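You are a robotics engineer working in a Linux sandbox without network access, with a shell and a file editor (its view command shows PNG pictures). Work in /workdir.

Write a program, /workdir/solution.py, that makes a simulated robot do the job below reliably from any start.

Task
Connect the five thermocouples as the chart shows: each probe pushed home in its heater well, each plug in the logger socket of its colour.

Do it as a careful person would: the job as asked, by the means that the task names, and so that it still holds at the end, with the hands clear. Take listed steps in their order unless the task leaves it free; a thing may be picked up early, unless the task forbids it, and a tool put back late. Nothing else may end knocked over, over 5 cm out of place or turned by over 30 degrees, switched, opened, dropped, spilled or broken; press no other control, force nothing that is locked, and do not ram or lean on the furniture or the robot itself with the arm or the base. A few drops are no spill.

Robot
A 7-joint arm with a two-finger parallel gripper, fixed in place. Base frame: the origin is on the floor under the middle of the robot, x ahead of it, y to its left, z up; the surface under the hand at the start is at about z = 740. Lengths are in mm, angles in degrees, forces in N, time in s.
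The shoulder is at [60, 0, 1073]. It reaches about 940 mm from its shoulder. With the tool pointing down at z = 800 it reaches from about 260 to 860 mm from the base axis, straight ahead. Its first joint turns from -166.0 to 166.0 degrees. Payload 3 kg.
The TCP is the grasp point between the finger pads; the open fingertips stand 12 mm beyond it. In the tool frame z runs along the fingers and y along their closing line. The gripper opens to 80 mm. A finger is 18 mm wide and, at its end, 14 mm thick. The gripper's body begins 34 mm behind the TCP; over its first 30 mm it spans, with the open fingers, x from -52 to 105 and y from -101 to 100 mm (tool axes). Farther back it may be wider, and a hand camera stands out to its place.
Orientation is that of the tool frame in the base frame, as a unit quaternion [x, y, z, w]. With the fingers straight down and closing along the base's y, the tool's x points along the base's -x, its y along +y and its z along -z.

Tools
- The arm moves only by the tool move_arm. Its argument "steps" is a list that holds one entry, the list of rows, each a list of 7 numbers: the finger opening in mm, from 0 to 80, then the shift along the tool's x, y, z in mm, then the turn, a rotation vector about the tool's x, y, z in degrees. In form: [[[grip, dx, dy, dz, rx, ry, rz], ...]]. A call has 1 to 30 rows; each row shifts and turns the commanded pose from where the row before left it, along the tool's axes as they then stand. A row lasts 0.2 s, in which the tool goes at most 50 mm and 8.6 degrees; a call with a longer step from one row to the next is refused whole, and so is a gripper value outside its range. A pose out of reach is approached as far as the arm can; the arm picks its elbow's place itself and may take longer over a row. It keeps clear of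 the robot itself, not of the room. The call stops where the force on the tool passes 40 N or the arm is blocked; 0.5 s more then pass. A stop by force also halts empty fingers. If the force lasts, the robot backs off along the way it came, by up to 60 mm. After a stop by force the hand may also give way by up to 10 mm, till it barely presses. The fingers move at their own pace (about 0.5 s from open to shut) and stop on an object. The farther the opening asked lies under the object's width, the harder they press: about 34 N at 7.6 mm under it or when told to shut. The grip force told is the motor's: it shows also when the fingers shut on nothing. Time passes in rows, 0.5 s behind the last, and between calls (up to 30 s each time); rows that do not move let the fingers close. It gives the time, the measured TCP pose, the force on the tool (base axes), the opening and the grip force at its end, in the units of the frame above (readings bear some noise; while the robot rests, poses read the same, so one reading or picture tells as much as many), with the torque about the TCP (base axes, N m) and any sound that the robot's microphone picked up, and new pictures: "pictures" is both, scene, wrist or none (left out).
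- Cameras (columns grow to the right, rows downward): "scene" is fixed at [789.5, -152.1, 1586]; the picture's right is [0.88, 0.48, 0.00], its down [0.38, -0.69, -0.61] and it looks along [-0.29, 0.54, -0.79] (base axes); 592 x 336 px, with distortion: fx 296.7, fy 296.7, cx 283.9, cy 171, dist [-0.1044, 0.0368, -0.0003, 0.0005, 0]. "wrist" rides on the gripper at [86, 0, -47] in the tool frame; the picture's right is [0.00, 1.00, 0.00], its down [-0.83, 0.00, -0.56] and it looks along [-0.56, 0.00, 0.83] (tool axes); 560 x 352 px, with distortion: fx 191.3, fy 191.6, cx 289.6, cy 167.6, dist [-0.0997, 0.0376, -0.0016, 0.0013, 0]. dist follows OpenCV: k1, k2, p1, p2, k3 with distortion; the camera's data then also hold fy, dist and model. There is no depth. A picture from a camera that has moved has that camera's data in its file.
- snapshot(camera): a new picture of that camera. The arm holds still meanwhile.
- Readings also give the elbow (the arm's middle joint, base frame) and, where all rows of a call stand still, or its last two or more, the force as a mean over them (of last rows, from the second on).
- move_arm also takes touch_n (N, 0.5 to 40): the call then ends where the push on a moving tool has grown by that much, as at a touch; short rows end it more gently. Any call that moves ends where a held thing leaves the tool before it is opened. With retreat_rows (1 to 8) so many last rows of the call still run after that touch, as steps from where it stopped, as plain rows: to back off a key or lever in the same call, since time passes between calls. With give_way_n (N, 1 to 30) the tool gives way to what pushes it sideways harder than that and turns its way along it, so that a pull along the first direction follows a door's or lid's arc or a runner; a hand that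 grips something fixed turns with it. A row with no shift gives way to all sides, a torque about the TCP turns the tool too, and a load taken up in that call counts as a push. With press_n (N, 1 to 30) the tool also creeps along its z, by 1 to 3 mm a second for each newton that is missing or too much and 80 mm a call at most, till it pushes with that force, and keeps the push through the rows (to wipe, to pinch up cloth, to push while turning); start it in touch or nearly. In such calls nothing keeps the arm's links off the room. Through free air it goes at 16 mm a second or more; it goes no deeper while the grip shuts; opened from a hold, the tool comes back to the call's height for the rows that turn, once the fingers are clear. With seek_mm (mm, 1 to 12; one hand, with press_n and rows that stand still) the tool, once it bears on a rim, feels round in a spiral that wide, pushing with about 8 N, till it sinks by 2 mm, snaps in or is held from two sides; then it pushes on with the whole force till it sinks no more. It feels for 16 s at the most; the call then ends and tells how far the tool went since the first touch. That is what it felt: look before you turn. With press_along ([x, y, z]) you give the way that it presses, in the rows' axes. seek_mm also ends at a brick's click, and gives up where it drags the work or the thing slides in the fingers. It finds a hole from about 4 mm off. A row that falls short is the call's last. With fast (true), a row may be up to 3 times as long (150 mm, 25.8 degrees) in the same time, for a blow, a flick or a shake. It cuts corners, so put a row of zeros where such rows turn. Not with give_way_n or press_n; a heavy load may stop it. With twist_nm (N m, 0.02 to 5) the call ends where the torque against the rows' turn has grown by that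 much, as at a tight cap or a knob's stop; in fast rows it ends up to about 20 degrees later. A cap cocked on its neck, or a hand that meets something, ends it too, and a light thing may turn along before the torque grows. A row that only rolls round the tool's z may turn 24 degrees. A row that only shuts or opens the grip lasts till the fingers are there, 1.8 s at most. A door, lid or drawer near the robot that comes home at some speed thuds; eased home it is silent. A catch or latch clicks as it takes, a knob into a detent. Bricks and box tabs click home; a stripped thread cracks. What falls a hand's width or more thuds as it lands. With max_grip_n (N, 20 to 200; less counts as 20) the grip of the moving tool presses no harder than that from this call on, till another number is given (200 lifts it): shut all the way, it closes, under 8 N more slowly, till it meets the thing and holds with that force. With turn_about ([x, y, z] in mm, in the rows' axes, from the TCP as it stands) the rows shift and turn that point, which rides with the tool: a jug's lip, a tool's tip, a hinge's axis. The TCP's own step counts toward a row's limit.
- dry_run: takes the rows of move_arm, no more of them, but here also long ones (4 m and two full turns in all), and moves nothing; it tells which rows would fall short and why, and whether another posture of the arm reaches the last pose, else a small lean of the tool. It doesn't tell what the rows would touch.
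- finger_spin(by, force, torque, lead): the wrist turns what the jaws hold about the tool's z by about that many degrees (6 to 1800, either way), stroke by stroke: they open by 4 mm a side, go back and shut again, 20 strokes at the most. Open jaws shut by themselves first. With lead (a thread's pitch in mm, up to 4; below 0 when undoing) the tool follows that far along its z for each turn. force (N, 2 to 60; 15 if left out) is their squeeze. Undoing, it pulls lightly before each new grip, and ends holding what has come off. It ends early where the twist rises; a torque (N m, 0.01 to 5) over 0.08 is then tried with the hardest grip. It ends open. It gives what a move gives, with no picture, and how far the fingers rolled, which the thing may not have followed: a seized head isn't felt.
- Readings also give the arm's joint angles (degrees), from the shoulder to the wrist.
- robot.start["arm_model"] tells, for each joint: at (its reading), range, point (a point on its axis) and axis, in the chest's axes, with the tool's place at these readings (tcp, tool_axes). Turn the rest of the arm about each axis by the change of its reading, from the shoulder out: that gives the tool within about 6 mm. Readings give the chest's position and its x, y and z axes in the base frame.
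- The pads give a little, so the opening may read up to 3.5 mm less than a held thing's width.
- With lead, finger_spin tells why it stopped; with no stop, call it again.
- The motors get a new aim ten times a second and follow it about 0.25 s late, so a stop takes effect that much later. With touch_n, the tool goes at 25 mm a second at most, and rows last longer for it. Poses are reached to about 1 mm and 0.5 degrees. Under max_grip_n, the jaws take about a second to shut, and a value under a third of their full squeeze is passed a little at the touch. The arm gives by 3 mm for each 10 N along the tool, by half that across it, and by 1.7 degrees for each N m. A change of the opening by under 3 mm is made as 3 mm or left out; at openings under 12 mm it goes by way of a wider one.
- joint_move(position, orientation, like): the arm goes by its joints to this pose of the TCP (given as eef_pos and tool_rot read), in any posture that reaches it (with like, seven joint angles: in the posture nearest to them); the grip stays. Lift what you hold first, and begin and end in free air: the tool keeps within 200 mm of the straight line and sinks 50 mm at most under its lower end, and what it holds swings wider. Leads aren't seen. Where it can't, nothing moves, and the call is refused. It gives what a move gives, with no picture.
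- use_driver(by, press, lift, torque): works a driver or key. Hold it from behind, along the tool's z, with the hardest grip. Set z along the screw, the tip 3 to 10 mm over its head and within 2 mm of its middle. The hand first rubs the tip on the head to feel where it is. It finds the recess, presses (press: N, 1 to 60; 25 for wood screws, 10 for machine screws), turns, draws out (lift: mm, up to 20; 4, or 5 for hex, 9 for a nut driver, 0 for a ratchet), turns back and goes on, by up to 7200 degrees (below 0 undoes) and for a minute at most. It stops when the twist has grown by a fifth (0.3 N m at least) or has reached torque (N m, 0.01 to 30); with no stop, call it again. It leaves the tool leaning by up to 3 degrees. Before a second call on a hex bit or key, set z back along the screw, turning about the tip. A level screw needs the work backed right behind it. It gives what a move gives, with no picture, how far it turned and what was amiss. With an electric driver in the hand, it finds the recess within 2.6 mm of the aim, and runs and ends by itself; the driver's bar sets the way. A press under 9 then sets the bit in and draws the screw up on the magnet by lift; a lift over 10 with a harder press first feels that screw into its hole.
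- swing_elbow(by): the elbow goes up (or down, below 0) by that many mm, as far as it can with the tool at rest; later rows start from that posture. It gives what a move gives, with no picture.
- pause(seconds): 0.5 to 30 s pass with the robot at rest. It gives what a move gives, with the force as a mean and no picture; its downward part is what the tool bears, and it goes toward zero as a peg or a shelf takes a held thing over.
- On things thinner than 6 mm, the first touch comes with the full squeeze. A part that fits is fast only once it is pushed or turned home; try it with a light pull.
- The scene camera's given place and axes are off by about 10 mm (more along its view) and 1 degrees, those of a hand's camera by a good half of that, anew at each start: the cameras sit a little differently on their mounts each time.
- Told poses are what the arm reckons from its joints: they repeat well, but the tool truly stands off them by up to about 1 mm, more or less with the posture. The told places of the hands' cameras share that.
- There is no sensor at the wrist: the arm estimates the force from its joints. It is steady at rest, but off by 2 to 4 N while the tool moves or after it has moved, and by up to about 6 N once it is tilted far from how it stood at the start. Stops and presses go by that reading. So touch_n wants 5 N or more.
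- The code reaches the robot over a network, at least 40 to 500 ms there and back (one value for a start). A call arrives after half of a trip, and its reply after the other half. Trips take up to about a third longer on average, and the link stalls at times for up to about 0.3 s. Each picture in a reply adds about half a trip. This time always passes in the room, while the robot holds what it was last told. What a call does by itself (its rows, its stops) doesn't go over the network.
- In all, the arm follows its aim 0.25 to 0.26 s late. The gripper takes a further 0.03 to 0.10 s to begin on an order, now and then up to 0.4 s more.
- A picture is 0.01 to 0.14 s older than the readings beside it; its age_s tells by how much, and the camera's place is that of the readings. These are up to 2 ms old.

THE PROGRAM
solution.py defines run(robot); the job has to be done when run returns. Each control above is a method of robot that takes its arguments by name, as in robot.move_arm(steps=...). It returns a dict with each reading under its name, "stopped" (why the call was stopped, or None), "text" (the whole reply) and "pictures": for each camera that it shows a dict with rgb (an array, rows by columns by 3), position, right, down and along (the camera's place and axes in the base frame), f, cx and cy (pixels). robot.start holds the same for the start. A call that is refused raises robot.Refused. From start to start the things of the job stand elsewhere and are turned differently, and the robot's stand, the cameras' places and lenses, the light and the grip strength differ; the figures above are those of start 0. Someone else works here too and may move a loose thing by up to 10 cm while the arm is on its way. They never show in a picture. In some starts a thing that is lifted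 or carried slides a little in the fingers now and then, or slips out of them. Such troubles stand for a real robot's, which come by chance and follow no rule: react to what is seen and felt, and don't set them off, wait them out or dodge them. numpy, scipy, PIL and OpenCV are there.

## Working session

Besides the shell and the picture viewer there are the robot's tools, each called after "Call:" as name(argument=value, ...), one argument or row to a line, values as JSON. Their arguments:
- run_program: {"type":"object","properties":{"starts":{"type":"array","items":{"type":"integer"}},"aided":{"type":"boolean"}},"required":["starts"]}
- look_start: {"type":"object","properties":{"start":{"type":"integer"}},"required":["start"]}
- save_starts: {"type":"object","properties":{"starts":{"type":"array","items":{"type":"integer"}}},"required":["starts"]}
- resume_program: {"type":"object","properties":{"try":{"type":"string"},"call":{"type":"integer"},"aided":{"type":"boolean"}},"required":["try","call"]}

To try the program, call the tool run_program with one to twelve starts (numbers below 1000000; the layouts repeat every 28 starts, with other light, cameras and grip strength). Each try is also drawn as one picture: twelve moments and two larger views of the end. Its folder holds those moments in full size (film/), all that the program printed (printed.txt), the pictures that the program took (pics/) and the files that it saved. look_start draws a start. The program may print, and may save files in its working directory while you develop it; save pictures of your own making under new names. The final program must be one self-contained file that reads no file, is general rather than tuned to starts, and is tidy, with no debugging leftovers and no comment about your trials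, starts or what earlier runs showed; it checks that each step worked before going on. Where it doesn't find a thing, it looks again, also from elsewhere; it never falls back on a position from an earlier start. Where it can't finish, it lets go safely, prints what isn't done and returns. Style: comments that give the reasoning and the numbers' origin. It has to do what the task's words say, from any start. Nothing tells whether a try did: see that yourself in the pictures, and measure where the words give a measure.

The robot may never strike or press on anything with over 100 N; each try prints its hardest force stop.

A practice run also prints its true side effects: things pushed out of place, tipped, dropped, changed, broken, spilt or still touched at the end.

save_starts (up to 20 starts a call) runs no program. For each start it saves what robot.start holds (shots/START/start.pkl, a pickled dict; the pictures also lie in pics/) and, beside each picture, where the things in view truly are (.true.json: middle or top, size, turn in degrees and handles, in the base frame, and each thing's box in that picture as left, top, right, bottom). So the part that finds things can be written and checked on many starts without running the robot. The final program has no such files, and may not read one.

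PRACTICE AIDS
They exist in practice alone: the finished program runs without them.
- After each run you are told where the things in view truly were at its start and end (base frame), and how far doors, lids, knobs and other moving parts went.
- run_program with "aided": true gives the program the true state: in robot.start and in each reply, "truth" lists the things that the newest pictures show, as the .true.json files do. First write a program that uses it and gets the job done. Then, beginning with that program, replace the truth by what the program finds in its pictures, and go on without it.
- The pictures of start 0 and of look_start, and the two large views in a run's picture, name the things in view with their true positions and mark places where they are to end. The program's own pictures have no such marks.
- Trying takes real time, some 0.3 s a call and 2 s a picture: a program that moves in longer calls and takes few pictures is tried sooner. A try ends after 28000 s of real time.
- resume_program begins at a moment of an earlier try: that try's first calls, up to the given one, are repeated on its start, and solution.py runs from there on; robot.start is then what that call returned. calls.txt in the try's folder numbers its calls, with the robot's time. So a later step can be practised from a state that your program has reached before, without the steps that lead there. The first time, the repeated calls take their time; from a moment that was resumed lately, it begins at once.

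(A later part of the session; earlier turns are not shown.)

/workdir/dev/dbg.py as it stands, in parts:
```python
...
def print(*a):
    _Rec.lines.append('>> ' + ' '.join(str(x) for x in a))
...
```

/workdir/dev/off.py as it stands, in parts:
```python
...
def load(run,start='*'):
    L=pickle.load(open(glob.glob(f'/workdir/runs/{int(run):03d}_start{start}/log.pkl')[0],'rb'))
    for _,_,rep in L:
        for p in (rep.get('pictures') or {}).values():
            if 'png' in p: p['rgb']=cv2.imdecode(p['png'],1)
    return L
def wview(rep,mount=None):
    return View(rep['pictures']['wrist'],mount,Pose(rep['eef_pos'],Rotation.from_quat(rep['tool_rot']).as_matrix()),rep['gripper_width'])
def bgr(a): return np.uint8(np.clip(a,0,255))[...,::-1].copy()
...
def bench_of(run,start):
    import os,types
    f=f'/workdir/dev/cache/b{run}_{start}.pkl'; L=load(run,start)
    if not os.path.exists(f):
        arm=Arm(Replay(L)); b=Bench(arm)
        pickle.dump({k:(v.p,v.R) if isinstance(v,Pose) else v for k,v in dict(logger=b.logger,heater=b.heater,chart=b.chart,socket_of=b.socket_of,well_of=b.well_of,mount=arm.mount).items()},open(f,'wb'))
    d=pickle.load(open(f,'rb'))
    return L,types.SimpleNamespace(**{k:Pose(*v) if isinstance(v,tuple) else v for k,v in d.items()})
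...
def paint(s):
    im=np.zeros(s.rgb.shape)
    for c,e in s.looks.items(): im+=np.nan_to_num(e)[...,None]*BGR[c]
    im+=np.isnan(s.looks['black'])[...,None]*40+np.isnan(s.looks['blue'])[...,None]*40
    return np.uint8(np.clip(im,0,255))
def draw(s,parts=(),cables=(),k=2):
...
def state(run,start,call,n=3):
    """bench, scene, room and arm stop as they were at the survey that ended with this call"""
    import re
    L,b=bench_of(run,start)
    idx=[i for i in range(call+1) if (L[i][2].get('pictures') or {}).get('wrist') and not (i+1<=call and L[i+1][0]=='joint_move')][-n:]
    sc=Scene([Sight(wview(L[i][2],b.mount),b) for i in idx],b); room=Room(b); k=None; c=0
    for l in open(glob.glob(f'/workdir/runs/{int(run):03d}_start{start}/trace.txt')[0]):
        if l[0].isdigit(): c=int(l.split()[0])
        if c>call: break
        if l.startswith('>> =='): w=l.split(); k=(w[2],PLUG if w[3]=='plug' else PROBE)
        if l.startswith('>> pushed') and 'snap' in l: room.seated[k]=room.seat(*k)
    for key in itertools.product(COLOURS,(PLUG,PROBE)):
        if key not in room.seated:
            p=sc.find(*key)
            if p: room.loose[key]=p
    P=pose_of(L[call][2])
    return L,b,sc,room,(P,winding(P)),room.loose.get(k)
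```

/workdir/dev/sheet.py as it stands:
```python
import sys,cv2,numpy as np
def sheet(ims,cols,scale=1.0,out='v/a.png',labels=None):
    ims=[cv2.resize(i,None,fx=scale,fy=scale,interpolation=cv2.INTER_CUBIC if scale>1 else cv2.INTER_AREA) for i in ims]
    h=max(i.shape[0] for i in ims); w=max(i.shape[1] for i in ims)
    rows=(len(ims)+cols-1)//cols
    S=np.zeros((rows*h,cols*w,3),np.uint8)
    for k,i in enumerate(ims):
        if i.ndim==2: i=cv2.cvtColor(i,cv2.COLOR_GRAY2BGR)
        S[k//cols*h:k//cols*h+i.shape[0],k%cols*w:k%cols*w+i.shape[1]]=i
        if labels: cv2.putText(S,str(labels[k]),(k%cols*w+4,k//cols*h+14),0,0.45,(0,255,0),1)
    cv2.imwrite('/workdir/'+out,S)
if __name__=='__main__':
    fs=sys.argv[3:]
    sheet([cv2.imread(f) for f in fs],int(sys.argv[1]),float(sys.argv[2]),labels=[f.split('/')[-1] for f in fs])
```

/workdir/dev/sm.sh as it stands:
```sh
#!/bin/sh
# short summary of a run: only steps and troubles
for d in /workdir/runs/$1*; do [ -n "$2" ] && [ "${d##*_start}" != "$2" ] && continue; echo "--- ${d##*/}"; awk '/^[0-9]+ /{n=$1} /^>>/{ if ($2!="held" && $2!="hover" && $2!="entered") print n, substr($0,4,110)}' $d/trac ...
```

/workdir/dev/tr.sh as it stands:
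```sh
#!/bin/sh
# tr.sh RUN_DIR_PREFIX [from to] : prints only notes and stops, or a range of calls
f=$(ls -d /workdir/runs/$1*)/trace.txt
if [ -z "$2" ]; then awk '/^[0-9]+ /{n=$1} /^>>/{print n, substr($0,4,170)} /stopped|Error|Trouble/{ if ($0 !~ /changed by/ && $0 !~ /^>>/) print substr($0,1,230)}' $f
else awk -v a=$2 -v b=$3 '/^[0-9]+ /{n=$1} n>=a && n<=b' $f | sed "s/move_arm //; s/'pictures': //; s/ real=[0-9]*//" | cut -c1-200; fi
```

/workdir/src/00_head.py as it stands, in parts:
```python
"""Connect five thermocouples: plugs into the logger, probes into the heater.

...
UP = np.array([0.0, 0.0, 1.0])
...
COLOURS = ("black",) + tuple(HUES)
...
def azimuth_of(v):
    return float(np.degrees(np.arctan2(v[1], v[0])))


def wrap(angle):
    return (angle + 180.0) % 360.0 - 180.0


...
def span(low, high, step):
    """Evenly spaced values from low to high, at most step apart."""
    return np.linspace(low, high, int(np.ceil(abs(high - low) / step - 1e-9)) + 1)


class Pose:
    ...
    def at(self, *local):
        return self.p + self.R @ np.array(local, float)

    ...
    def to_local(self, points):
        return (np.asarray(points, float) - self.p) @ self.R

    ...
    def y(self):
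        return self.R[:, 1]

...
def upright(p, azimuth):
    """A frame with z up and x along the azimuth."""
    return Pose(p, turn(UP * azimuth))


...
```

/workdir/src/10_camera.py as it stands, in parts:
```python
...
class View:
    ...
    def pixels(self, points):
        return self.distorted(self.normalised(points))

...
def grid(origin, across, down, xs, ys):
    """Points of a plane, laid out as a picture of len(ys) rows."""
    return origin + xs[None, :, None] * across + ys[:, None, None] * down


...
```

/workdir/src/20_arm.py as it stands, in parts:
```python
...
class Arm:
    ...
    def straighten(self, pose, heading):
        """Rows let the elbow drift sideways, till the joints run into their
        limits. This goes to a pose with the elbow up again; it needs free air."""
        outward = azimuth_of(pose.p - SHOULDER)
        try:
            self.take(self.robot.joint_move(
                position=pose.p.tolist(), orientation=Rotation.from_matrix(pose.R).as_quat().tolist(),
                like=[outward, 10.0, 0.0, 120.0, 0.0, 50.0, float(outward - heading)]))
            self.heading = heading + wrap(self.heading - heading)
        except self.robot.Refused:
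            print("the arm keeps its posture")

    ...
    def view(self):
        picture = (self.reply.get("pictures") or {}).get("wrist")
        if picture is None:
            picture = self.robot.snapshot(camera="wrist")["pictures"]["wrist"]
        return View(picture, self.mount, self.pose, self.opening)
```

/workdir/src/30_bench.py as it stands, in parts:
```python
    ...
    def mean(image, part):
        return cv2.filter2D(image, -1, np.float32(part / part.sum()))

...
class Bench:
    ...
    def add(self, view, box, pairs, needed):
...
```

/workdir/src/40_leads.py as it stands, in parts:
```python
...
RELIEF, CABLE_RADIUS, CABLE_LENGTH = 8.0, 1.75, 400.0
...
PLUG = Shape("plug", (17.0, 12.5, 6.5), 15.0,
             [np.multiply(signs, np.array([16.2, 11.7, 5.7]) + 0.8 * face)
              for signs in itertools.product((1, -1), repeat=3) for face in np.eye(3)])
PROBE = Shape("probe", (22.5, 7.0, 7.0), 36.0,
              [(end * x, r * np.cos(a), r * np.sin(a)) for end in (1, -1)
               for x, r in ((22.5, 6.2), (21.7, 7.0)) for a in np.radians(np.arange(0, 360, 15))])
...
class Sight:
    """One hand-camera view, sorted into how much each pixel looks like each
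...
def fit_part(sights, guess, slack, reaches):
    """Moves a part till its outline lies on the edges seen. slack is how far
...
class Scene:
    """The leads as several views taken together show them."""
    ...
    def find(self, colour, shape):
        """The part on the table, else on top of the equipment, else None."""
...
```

```bash
cd /workdir && python3 - <<'E'
import glob,re,numpy as np
for d in sorted(glob.glob('runs/013_*')):
    cur='';n=0;first=False
    for l in open(d+'/trace.txt'):
        if l[0].isdigit():
            n=l.split()[0]
            if 'stopped' in l and 'changed by' not in l: print(d[14:],n,l[l.index('stopped'):].strip())
        if l.startswith('>> =='): cur=' '.join(l.split()[2:4]); k=0
        m=re.match(r'>> held (.*) T\[(.*)\] y(\S+) t(\d+)',l)
        if m:
            T=np.array(m[2].split(),int); t=int(m[4]); k+=1
            if abs(T).max()>2 or min(t,abs(t-90))>3: print(d[14:],n,cur,k,re.sub(' +',' ',l[8:].strip()))
        if l.startswith('>> pushed') and 'snap' not in l: print(d[14:],n,cur,l[3:].strip())
E
dev/tr.sh 013_start8 103 106
```

```text
0 200 stopped in row 5: it sank and bears again, or is held from two sides;
0 234 yellow probe 2 0.35 [1.7 0.3 1.7] [-0. 1.6 -2.4] T[3 0 0] y135.0 t1
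0 236 yellow probe 3 0.01 [0. 0. 0.] [0. 0. 0.] T[3 0 0] y135.0 t1
1 64 black probe 2 0.0 [0. 0. 0.] [0. 0. 0.] T[ 2 0 -2] y136.0 t4
1 66 black probe 3 0.0 [0. 0. 0.] [0. 0. 0.] T[ 1 0 -2] y135.0 t4
1 69 black probe pushed 31.6 [-1.2 -0.6 -0.4]
10 58 black probe 2 0.0 [0. 0. 0.] [0. 0. 0.] T[ 0 -3 -1] y136.0 t3
10 63 black probe pushed -8.7 [-8.   1.2  1.5]
11 229 orange probe pushed 0.9 [-15.   -3.3  -0.6]
11 250 orange probe pushed 1.7 [-16.9  -3.7  -0.7]
11 339 yellow probe 1 0.7 [ 3. -0.2 -2.8] [-0. 0.8 -0. ] T[ 3 0 -2] y-124.0 t90
11 395 blue probe pushed 1.7 [-20.5  -2.2  -2.5]
11 419 blue probe pushed 1.8 [-20.7  -3.5  -2.2]
2 56 black probe 1 0.0 [0. 0. 0.] [0. 0. 0.] T[3 0 1] y-77.0 t89
2 149 orange plug pushed 1.0 [ 2.2 -0.5 -2.7]
6 63 stopped in row 5: it sank and bears again, or is held from two sides;
7 83 stopped in row 5: it sank and bears again, or is held from two sides;
7 116 purple probe 2 0.32 [ 1.7 -0. 1.6] [-0. 1.1 0.4] T[ 1 1 -1] y130.0 t4
7 118 purple probe 3 0.16 [1.9 0.1 0.8] [-0. 0.7 -0.8] T[ 1 1 -2] y130.0 t4
7 144 stopped in row 5: it sank and bears again, or is held from two sides;
7 145 purple probe pushed 13.6 [-3.6  1.3 -1.1]
7 169 purple probe pushed 12.7 [-2.2  1.5 -0.4]
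7 195 purple probe pushed 12.9 [-1.   2.5 -0.4]
7 221 stopped in row 5: it sank and bears again, or is held from two sides;
7 222 purple probe pushed 13.1 [-1.7  1.8  0.4]
7 282 orange probe 1 0.7 [-1.5 1.1 -1.1] [ 0. 9. -0.3] T[ 0 0 -4] y-83.0 t82
8 79 purple plug 2 0.69 [ 0.7 0.6 -1.9] [-0. -1.2 -0.4] T[-2 0 -1] y-45.0 t95
8 81 purple plug 3 0.75 [-0.1 0.6 -2. ] [-0. -1.3 -0.6] T[-1 0 -1] y-45.0 t95
8 107 purple probe 1 0.74 [-0.4 -0.2 7.2] [ 0. 2.8 -0.3] T[0 0 0] y-49.0 t98
8 109 purple probe 2 0.19 [ 0.1 0.4 -0.1] [-0. -0.1 -4.4] T[ 0 -1 -1] y135.0 t11
8 111 purple probe 3 0.08 [2. 0.1 0.3] [-0. -0.2 -0.7] T[0 0 0] y135.0 t11
8 114 purple probe pushed -6.7 [-11.6   1.7   0.3]
8 228 orange probe pushed 1.7 [-21.9  -1.6   3.5]
8 276 yellow plug 2 0.74 [-1.7 0.7 -1.4] [-0. -1.9 0.2] T[ 0 0 -3] y-45.0 t96
8 278 yellow plug 3 0.78 [-1.9 0.4 -1.7] [ 0. -1.1 -1.3] T[-1 0 -2] y-45.0 t96
8 473 blue probe 1 0.58 [ 2.3 0.7 -0.7] [-0. -2.6 0.8] T[ 4 -1 0] y112.0 t84
8 487 blue probe 1 0.85 [-0.8 0.8 1.3] [-0. -0.7 -0.2] T[ 0 -1 1] y96.0 t84
8 489 blue probe 2 0.43 [-0.1 0.1 2. ] [-0. 1.3 -1.1] T[0 0 0] y105.0 t5
8 491 blue probe 3 0.27 [0.4 0.1 1.3] [-0. 1.1 -0.9] T[1 0 0] y105.0 t5
8 493 stopped in row 5: it sank and bears again, or is held from two sides;
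9 107 purple probe 1 0.59 [3.2 0. 0.9] [ 0. 0.5 -0.3] T[-1 1 3] y-36.0 t89
9 171 orange plug 1 0.56 [-0.7 0.4 -0.2] [-0. 1.2 -0.8] T[ 3 0 -1] y-28.0 t90
9 175 orange plug 3 0.7 [-0.2 0.3 -0.8] [-0. -0.8 -0.3] T[ 3 1 -2] y-45.0 t90
9 177 stopped in row 5: it sank and bears again, or is held from two sides;
9 263 yellow plug 1 0.64 [ 3.1 0.2 -2.2] [-0. 0.2 -0.1] T[ 3 1 -2] y-70.0 t90
9 265 yellow plug 2 0.78 [-0.4 0.3 -0.4] [-0. -0.7 -2.1] T[ 3 0 -2] y-45.0 t90
9 269 stopped in row 5: it sank and bears again, or is held from two sides;
9 340 blue plug pushed 4.1 [-8.6 -0.5  2.2]
9 356 blue plug 1 0.46 [3.6 0.4 2.3] [-0. 0.7 -0.8] T[3 1 0] y-30.0 t78
9 357 blue plug 2 0.69 [2.1 0.3 2.7] [-0. 1.1 -0.4] T[3 1 0] y-44.0 t80
9 359 blue plug 3 0.74 [2. 0.3 2.9] [-0. 0.9 -0.6] T[3 0 0] y-44.0 t80
9 361 stopped in row 5: it sank and bears again, or is held from two sides;
9 362 blue plug pushed 11.1 [-1.8  1.3 -1.2]
9 382 stopped in row 5: it sank and bears again, or is held from two sides;
9 383 blue plug pushed 2.5 [-3.6  0.4  0.2]
9 403 blue plug pushed 2.5 [-3.5  0.7 -0.4]
9 423 blue plug pushed 2.4 [-7.4 -0.6  1.1]
103 n=13 {'both'} t=292.9 p=[600.5, 300.9, 810.9] F=[-1.9, 2.0, 1.3] w=28.4 q=[-38, 67, 60, 117, -138, 24, -103]  
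>> hover 0.86 [-0.1 -1.5 -0. ] 0.1
104 n=3 {} t=294.5 p=[600.3, 300.1, 771.6] F=[-1.5, 1.6, 1.5] w=28.4 q=[-37, 72, 58, 114, -145, 24, -100]  
105 n=7 {'touch_n': 9} t=296.6 p=[600.2, 299.3, 755.5] F=[-0.2, 2.1, 1.4] w=28.4 q=[-36, 74, 56, 113, -146, 24, -100]  
106 n=1 {} t=297.7 p=[600.2, 299.3, 755.5] F=[-0.1, 2.2, 1.6] w=12.6 q=[-36, 74, 56, 113, -146, 24, -100]  
```

```bash
cd /workdir && t() { dev/tr.sh $1 $2 $3 | grep -E '^([0-9]+ |>>)' | sed "s/, 'press_along.*}/}/" | cut -c1-150; }; t 013_start7 115 121; t 013_start7 138 145; t 013_start1/ 66 69; t 013_start10 58 63; t 013_start2 147 149; t 013_start9 167 170; cd dev;  python3 - <<'E'
from off import *
ims=[];lab=[]
for st,cs in ((8,(107,111)),(7,(118,142,145)),(1,(66,69)),(10,(60,63)),(2,(149,)),(0,(236,)),(7,(282,))):
    L=load(13,st)
    for c in cs:
        while 'wrist' not in (L[c][2].get('pictures') or {}): c-=1
        ims.append(bgr(L[c][2]['pictures']['wrist']['rgb'])[40:352,140:440]); lab.append(f'{st}:{c}')
sheet(ims,4,1.25,labels=lab)
E
```

```text
115 n=20 {} t=294.1 p=[536.4, 317.7, 910.1] F=[-0.3, -0.4, 0.8] w=12.6 q=[39, 16, -5, 122, 2, 41, 36]  
116 n=15 {'both'} t=297.8 p=[494.1, 385.1, 909.9] F=[-1.9, 1.0, 0.8] w=12.6 q=[27, 19, 14, 143, 0, -24, -7]  
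>> held 0.32 [ 1.7 -0.   1.6] [-0.   1.1  0.4] T[ 1  1 -1] y130.0 t4
117 n=6 {} t=299.8 p=[531.6, 419.4, 904.5] F=[-2.3, 0.5, 0.6] w=12.6 q=[30, 25, 11, 133, 2, -20, -9]  
118 n=5 {'both'} t=301.4 p=[530.6, 419.4, 895.1] F=[-2.1, 0.9, 1.1] w=12.6 q=[30, 26, 11, 133, 2, -21, -9]  
>> held 0.16 [1.9 0.1 0.8] [-0.   0.7 -0.8] T[ 1  1 -2] y130.0 t4
119 n=12 {'touch_n': 9} t=304.3 p=[532.0, 420.2, 891.6] F=[-2.0, 1.0, 0.9] w=12.6 q=[30, 27, 11, 132, 2, -21, -9]  stopped in row 10: the force on the
>> entered -0.6 [-0.9  2.1 -0.7]
120 n=5 {'press_n': 10, 'seek_mm': 5} t=321.5 p=[537.5, 421.6, 891.1] F=[-4.3, 1.5, 7.2] w=12.6 q=[29, 28, 11, 131, 2,
>> sought -0.2 clock: 321.5
121 n=5 {} t=323.1 p=[537.1, 420.6, 912.0] F=[-2.9, 0.5, -0.4] w=12.6 q=[29, 24, 12, 132, 2, -18, -8]  
>> purple probe: it did not snap home
138 n=7 {'both'} t=366.9 p=[642.0, 143.9, 810.1] F=[-2.4, -0.3, 0.4] w=12.7 q=[12, 38, -9, 106, 60, 62, 39]  
>> held 0.78 [ 0.1 -0.5  3.4] [-0.  -2.  -0.9] T[2 0 0] y12.0 t90
139 n=20 {} t=372.0 p=[521.6, 343.0, 910.2] F=[-1.2, -0.7, 0.4] w=12.7 q=[46, 17, -9, 121, 4, 41, 17]  
140 n=13 {'both'} t=375.2 p=[497.0, 385.5, 910.9] F=[-1.4, 1.7, 1.3] w=12.7 q=[19, 21, 24, 143, 9, -26, -16]  
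>> held 0.32 [ 1.1 -0.1  1.2] [-0.   0.8  1.2] T[ 1  0 -2] y119.0 t2
141 n=5 {} t=377.0 p=[530.2, 419.7, 904.2] F=[-3.9, 0.3, 0.1] w=12.7 q=[23, 27, 20, 133, 11, -24, -19]  
142 n=5 {'both'} t=378.6 p=[530.8, 419.3, 894.9] F=[-2.7, 1.2, 1.9] w=12.7 q=[23, 28, 20, 133, 10, -24, -19]  
>> held 0.25 [ 1.  -0.1  1. ] [-0.   0.8  1. ] T[ 1  1 -1] y120.0 t1
143 n=12 {'touch_n': 9} t=381.4 p=[531.8, 420.6, 889.9] F=[-2.0, 0.4, 0.8] w=12.7 q=[23, 29, 20, 132, 11, -25, -19]  stopped in row 10: the force on t
>> entered 0.7 [-0.8  1.7 -1.1]
144 n=5 {'press_n': 10, 'seek_mm': 5} t=391.2 p=[532.8, 421.7, 868.2] F=[-1.9, -0.2, 0.9] w=12.7 q=[24, 33, 19, 131, 10,
>> sought 22.4 clock: 391.2
145 n=18 {'both', 'touch_n': 26} t=394.3 p=[532.9, 421.6, 868.1] F=[-1.7, 0.2, 3.6] w=12.7 q=[24, 33, 19, 131, 10, -28, -19]  stopped in row 12: the f
>> pushed 13.6 [-3.6  1.3 -1.1] 
66 163.9 s move_arm
67 166.6 s move_arm
68 183.8 s move_arm
69 187.3 s move_arm
58 n=20 {'both'} t=170.8 p=[607.0, 485.9, 911.1] F=[-0.2, 0.8, -0.1] w=12.8 q=[34, 36, 8, 112, 4, -12, -10]  
>> held 0.0 [0. 0. 0.] [0. 0. 0.] T[ 0 -3 -1] y136.0 t3
59 n=6 {} t=173.3 p=[642.8, 521.3, 904.9] F=[0.1, 1.3, 1.0] w=12.8 q=[37, 43, 5, 99, 4, -7, -9]  
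60 n=5 {'both'} t=175.2 p=[642.7, 521.3, 895.1] F=[0.9, 1.5, -0.3] w=12.8 q=[36, 44, 6, 99, 4, -7, -10]  
>> held 0.0 [0. 0. 0.] [0. 0. 0.] T[ 0 -2 -1] y137.0 t3
61 n=12 {'touch_n': 9} t=178.7 p=[642.8, 521.1, 890.8] F=[0.0, 1.4, 1.0] w=12.8 q=[37, 45, 6, 99, 4, -8, -9]  stopped in row 11: the force on the tool
>> entered -0.0 [-1.  1.  1.]
62 n=5 {'press_n': 10, 'seek_mm': 5} t=196.1 p=[646.5, 524.7, 883.7] F=[-2.4, 2.5, 7.3] w=12.8 q=[37, 46, 6, 97, 4, -8
>> sought 7.1 clock: 196.1
63 n=30 {'both', 'touch_n': 26} t=202.9 p=[647.4, 523.4, 846.1] F=[0.2, 1.9, 8.0] w=13.0 q=[36, 51, 6, 95, 3, -10, -9]  
>> pushed -8.7 [-8.   1.2  1.5] 
147 n=5 {'both'} t=418.4 p=[583.5, 280.2, 784.2] F=[-2.0, 0.4, -3.9] w=24.2 q=[10, 36, 17, 116, -19, 29, -4]  
>> held 0.78 [-1.1  0.2  0.5] [-0.  -0.5 -0.3] T[ 1  0 -1] y-45.0 t91
148 n=11 {'touch_n': 9} t=421.7 p=[591.5, 288.3, 783.3] F=[-4.3, -5.1, 0.9] w=24.2 q=[10, 37, 17, 113, -19, 31, -3]  
>> entered 7.7 [-6.6 -0.5  0.9]
149 n=13 {'both', 'touch_n': 26} t=425.2 p=[596.1, 292.8, 782.7] F=[1.9, 1.2, -2.7] w=24.2 q=[11, 38, 16, 111, -19, 32, -3]  stopped in row 13: the fo
>> pushed 1.0 [ 2.2 -0.5 -2.7] 
167 n=9 {'both'} t=406.2 p=[455.6, 682.9, 811.2] F=[-1.4, 0.0, -0.3] w=39.5 q=[58, 54, 1, 80, -1, 25, -1]  
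>> hover 0.79 [-1.  -1.8 -0.2] -0.5
168 n=3 {} t=407.6 p=[454.5, 680.7, 772.2] F=[-1.2, -0.9, -0.4] w=39.5 q=[58, 59, 1, 78, -1, 22, -1]  
169 n=7 {'touch_n': 9} t=409.6 p=[454.3, 680.6, 755.5] F=[-1.1, 0.5, -0.7] w=39.5 q=[58, 61, 1, 77, -1, 21, -1]  
170 n=1 {} t=410.6 p=[454.4, 680.6, 755.3] F=[-0.5, 0.1, -1.0] w=24.1 q=[57, 61, 2, 77, -1, 21, -1]  awk: cmd. line:1: warning: command line argument `/workdir/runs/013_start1/film' is a directory: skipped
awk: cmd. line:1: warning: command line argument `/workdir/runs/013_start1/pics' is a directory: skipped
awk: cmd. line:1: fatal: cannot open file `/workdir/runs/013_start1/trace.txt/trace.txt' for reading: Not a directory
```

View /workdir/v/a.png

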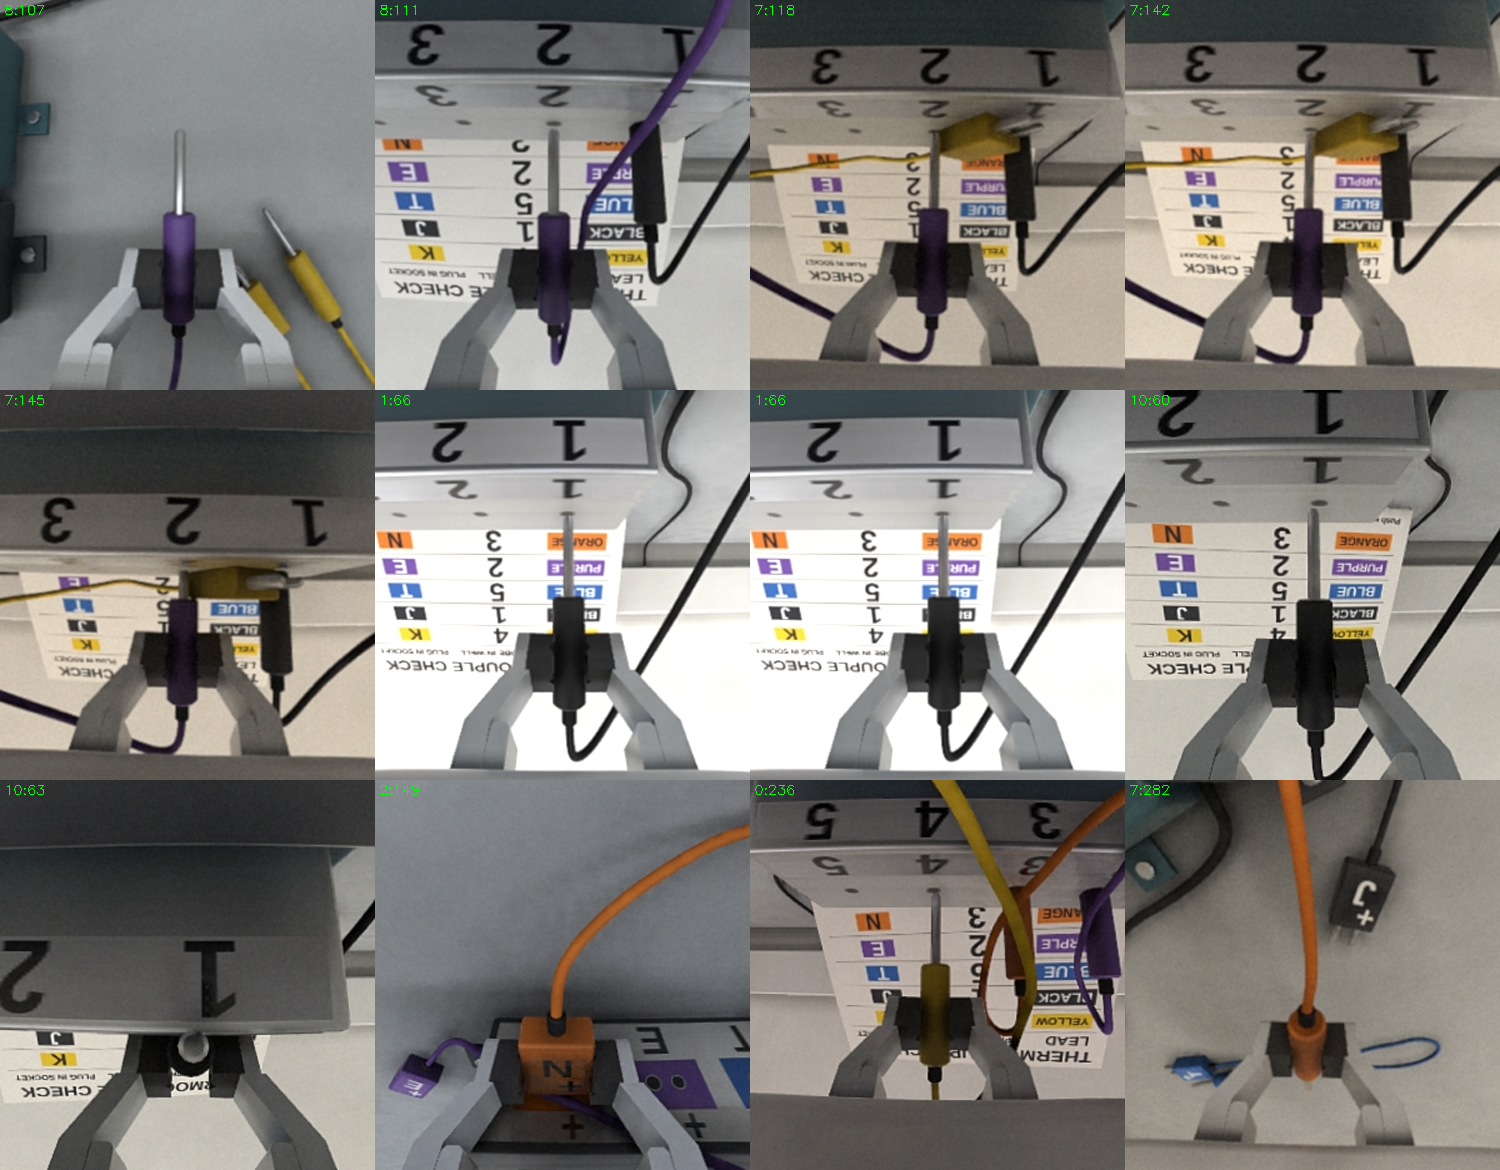

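```bash
cd /workdir && dev/sm.sh 013 7 | head -24 | cut -c1-80; cd dev;  python3 - <<'E'
from off import *
ims=[];lab=[]
for st,cs in ((7,(13,20,32,90,101,108)),(4,(20,33)),(11,(57,))):
    L=load(13,st)
    for c in cs:
        while 'wrist' not in (L[c][2].get('pictures') or {}): c-=1
        ims.append(bgr(L[c][2]['pictures']['wrist']['rgb'])[:270,30:530]); lab.append(f'{st}:{c}')
sheet(ims,3,1,labels=lab)
E
```

```text
--- 013_start7
21 == black plug [79 184 5] -8 0.77 T[1 1 1] t90
22 tow [0 194 12] [-26 97 0]
33 == black plug [102 144 9] -161 0.57 T[37 -102 -2] t88
33 black plug: there is no way to take it
38 == black plug [27 229 6] -57 0.58 T[0 1 1] t88
38 black plug: there is no way to take it
43 == black plug [27 229 5] -57 0.61 T[0 1 2] t88
43 black plug: there is no way to take it
48 == black plug [26 230 8] -56 0.62 T[1 1 -1] t88
48 black plug: there is no way to take it
53 == black probe [67 241 4] -16 0.8 T[0 1 3] t90
57 shift [-40 200 7] -15.0
70 == black probe [-41 198 5] -37 0.89 T[0 1 2] t89
83 sought 22.0 clock: 210.3
84 pushed 0.6 [-20.1 1.8 -3.5] snap
91 == purple plug [-8 -195 5] 28 0.85 T[0 0 1] t90
102 pushed -1.8 [-23.1 1 4.1] snap
107 == purple probe [15 -232 7] 23 0.9 T[1 0 1] t90
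120 sought -0.2 clock: 321.5
121 purple probe: it did not snap home
131 == purple probe [12 -229 6] 56 0.89 T[1 -1 1] t90
144 sought 22.4 clock: 391.2
145 pushed 13.6 [-3.6 1.3 -1.1] 
```

View /workdir/v/a.png

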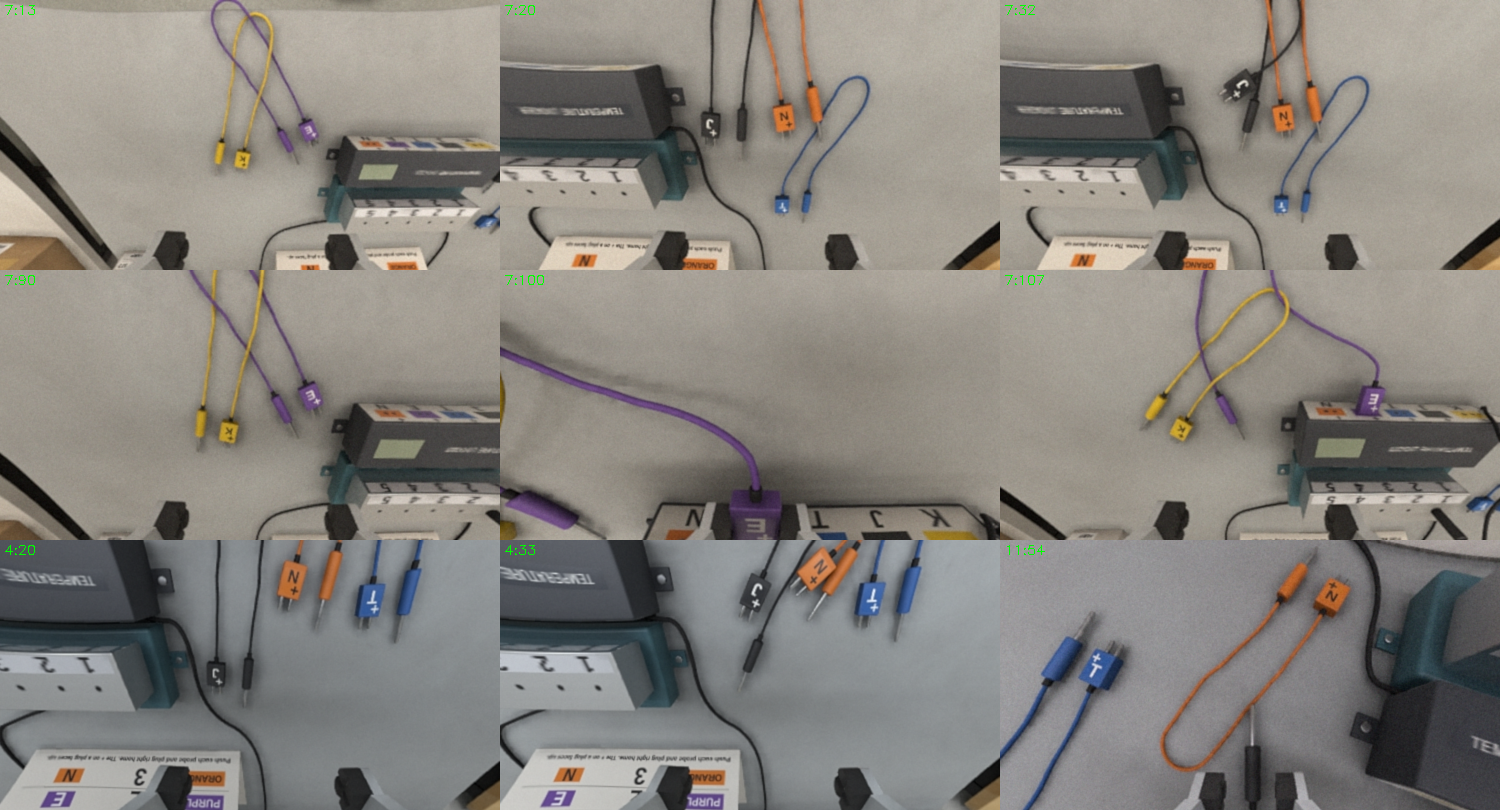

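```bash
cd /workdir/dev && cat > t8.py <<'E'
# perception against truth on logged surveys: t8.py RUN STRIDE [colours]
from off import *
from multiprocessing import Pool
run=int(sys.argv[1]); stride=int(sys.argv[2]); cols=sys.argv[3:] or COLOURS
def truth(r):
    out={};c=None
    for t in r.get('truth') or []:
        if 'lead' in t['name']: c=t['name'].split()[0]
        elif 'thermocouple' in t['name'] and c: out.setdefault((c,PLUG if 'plug' in t['name'] else PROBE),t)
    return out
def one(d):
    st=d.split('start')[1]; L,b=bench_of(run,st); calls=[];out=[];done=set()
    for l in open(d+'/trace.txt'):
        if l[0].isdigit(): c=int(l.split()[0])
        if l.startswith('>> =='): calls.append(c)
    for call in calls[::stride]:
        idx=[i for i in range(call+1) if (L[i][2].get('pictures') or {}).get('wrist') and L[i+1][0]!='joint_move'][-3:]
        sc=None; T=truth(L[idx[0]][2]); eye=np.array(L[call][2]['pictures']['wrist']['position'])+b.logger.x*110
        for (c,sh),t in T.items():
            key=(c,sh.name,tuple(t['centre']))
            if c not in cols or t['centre'][2] in(776,837) or np.linalg.norm((t['centre']-eye)[:2])>170 or key in done: continue
            done.add(key)
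            sc=sc or Scene([Sight(wview(L[i][2],b.mount),b) for i in idx],b)
            p=sc.find(c,sh); tag=f"{st}:{call} {c} {sh.name} {b.logger.to_local(t['centre']).round()} t{t['tilt']}"
            if p is None: out.append((tag,None)); continue
            dd=p.pose.at((sh.nose-RELIEF)/2,0,0)-t['centre']
            out.append((tag,[np.linalg.norm(dd[:2]),dd[2],wrap(azimuth_of(p.pose.x)-90-t['yaw']),p.match]))
    return out
R=sum(Pool(2).map(one,sorted(glob.glob(f'/workdir/runs/{run:03d}_*')),1),[])
good=[]
for tag,e in R:
    if e is None or e[0]>4 or abs(e[2])>6: print(tag,None if e is None else np.round(e,2))
    else: good.append((tag,e))
for c in cols:
    for sh in('plug','probe'):
        E=np.array([e for t,e in good if c+' '+sh in t]); print(c,sh,len(E),'xy %.1f z %.1f+-%.1f yaw %.1f match min %.2f'%(E[:,0].mean(),E[:,1].mean(),E[:,1].std(),E[:,2].std(),E[:,3].min()))
E
git --version >/dev/null 2>&1; time OMP_NUM_THREADS=1 python3 t8.py 13 1
```

```text
0:33 black plug [-57. 215.   6.] t90 [ 173.11    1.47 -172.18    0.61]
0:189 purple plug [ 142. -187.   12.] t90 [  2.33   0.72 150.95   0.83]
5:24 black plug [118. 177.   6.] t90 [ 12.42  -0.55 -90.69   0.52]
7:33 black plug [ 30. 227.   7.] t88 [ 108.41    1.73 -103.55    0.57]
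7:233 black plug [ 46. 203.   6.] t90 [ 9.01  9.31 28.89  0.56]
7:244 orange plug [ 76. 305.   6.] t90 [   8.15    0.49 -179.25    0.71]
7:273 orange probe [ 92. 243.   8.] t82 [  2.1   3.8 107.3   0.9]
7:290 black plug [ 46. 210.   6.] t90 [   9.92   -1.87 -152.95    0.66]
7:290 orange probe [-76. 264.   7.] t90 [   1.63   -0.79 -179.52    0.89]
7:309 yellow plug [131.  66.  94.] t90 [  1.36   0.98 179.47   0.81]
7:351 yellow probe [  83. -311.    7.] t90 [   1.89    1.34 -179.67    0.88]
7:368 yellow probe [ 136. -313.    7.] t90 [   2.85    1.11 -179.49    0.88]
7:385 yellow probe [  96. -314.    7.] t90 [   1.94    0.74 -179.34    0.88]
7:402 yellow probe [ 135. -313.    7.] t90 [  2.21   1.32 179.66   0.88]
8:37 orange plug [ 73. 292.   6.] t90 [ 13.9    3.9  -49.24   0.5 ]
8:464 blue plug [-32. 104.  13.] t66 None
8:481 blue plug [-32. 105.  13.] t66 [ 3.69 -1.71  8.83  0.61]
black plug 26 xy 1.1 z -0.8+-0.6 yaw 0.5 match min 0.52
black probe 32 xy 0.9 z -1.4+-0.4 yaw 0.3 match min 0.78
yellow plug 8 xy 1.5 z 1.7+-0.6 yaw 0.6 match min 0.85
yellow probe 24 xy 1.3 z 0.7+-1.0 yaw 0.3 match min 0.88
orange plug 15 xy 1.1 z 1.5+-0.7 yaw 0.5 match min 0.60
orange probe 32 xy 1.2 z 0.3+-0.7 yaw 0.4 match min 0.62
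blue plug 12 xy 1.2 z 0.7+-0.7 yaw 1.1 match min 0.56
blue probe 20 xy 1.3 z -0.2+-1.0 yaw 2.0 match min 0.74
purple plug 12 xy 1.2 z 0.5+-0.7 yaw 1.7 match min 0.71
purple probe 24 xy 1.4 z -1.1+-0.6 yaw 0.5 match min 0.87
real	1m50.813s
user	3m22.900s
sys	0m5.006s
```

```bash
cd /workdir/dev && cat > zoom.py <<'E'
# zoom.py RUN start:call:u:v ... : three survey views + evidence around a place
from off import *
ims=[];lab=[]
for a in sys.argv[2:]:
    st,c,u,v=map(int,a.split(':')); L,b,sc,room,here,p=state(int(sys.argv[1]),st,c)
    for s,f in [(s,lambda s:draw(s,room.loose.values(),[],3)) for s in sc.sights]+[(sc.sights[1],lambda s:cv2.resize(bgr(s.view.rgb),None,fx=3,fy=3,interpolation=cv2.INTER_CUBIC))]+[(s,lambda s:cv2.resize(paint(s),None,fx=3,fy=3)) for s in sc.sights[1:]]:
        x,y=s.view.pixels(b.logger.at(u,v,6))*3
        ims.append(cv2.getRectSubPix(f(s),(240,200),(float(x),float(y)))); lab.append(a if s is sc.sights[0] else '')
sheet(ims,6,1,labels=lab)
E
python3 zoom.py 13 5:24:118:177 7:233:46:203 7:244:76:305 7:290:46:210 8:37:73:292
```

```text
(no output)
```

View /workdir/v/a.png

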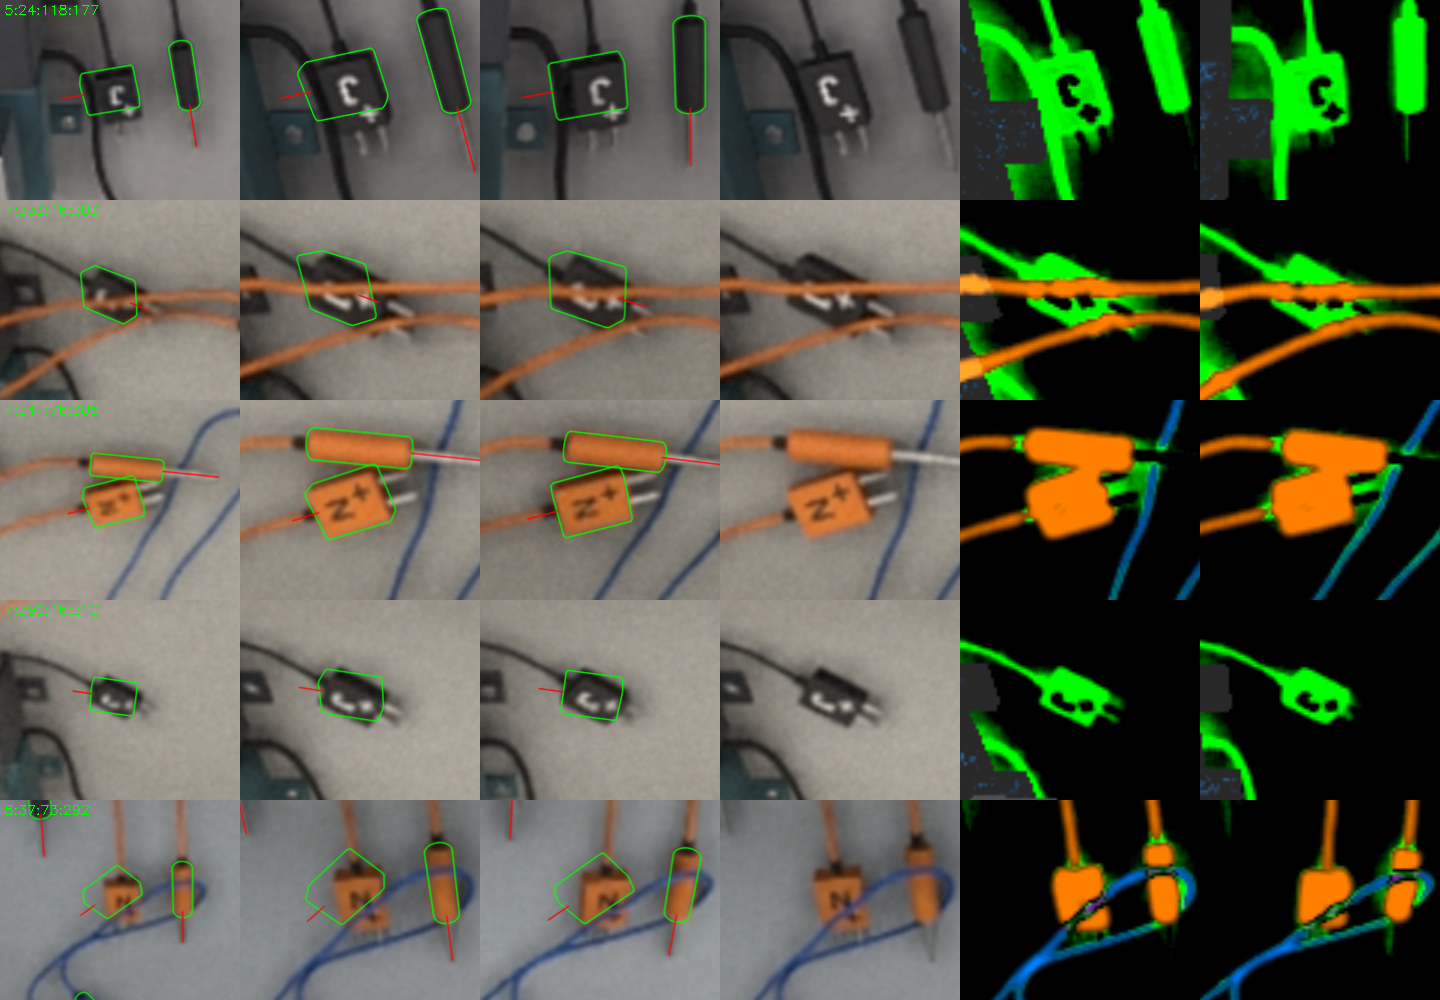

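```bash
cd /workdir/dev && python3 - <<'E'
from off import *
ims=[]
for st,c,h,col in ((9,33,35,'black'),(0,153,155,'orange'),(0,189,191,'yellow'),(0,243,245,'blue'),(9,82,84,'purple')):
    L,b,sc,room,here,p=state(13,st,c)
    while 'wrist' not in (L[h][2].get('pictures') or {}): h+=1
    s=Sight(wview(L[h][2],b.mount),b)
    p.pose=upright(p.pose.p*[1,1,0]+UP*746.5,azimuth_of(p.pose.x))
    p=fit_part([s]+sc.sights,p,(6,6,.01,.01,.01,10),(6,3,2))
    im=bgr(s.view.at(grid(p.pose.at(0,0,6.5),-p.pose.y,-p.pose.x,span(-15,15,.1),span(-20,20,.1)))*1.3)
    for k in range(0,401,50): im[k,::4]=(0,255,0); im[::4,min(k,300)]=(0,255,0)
    ims.append(im)
sheet(ims,5,1)
E
```

```text
(no output)
```

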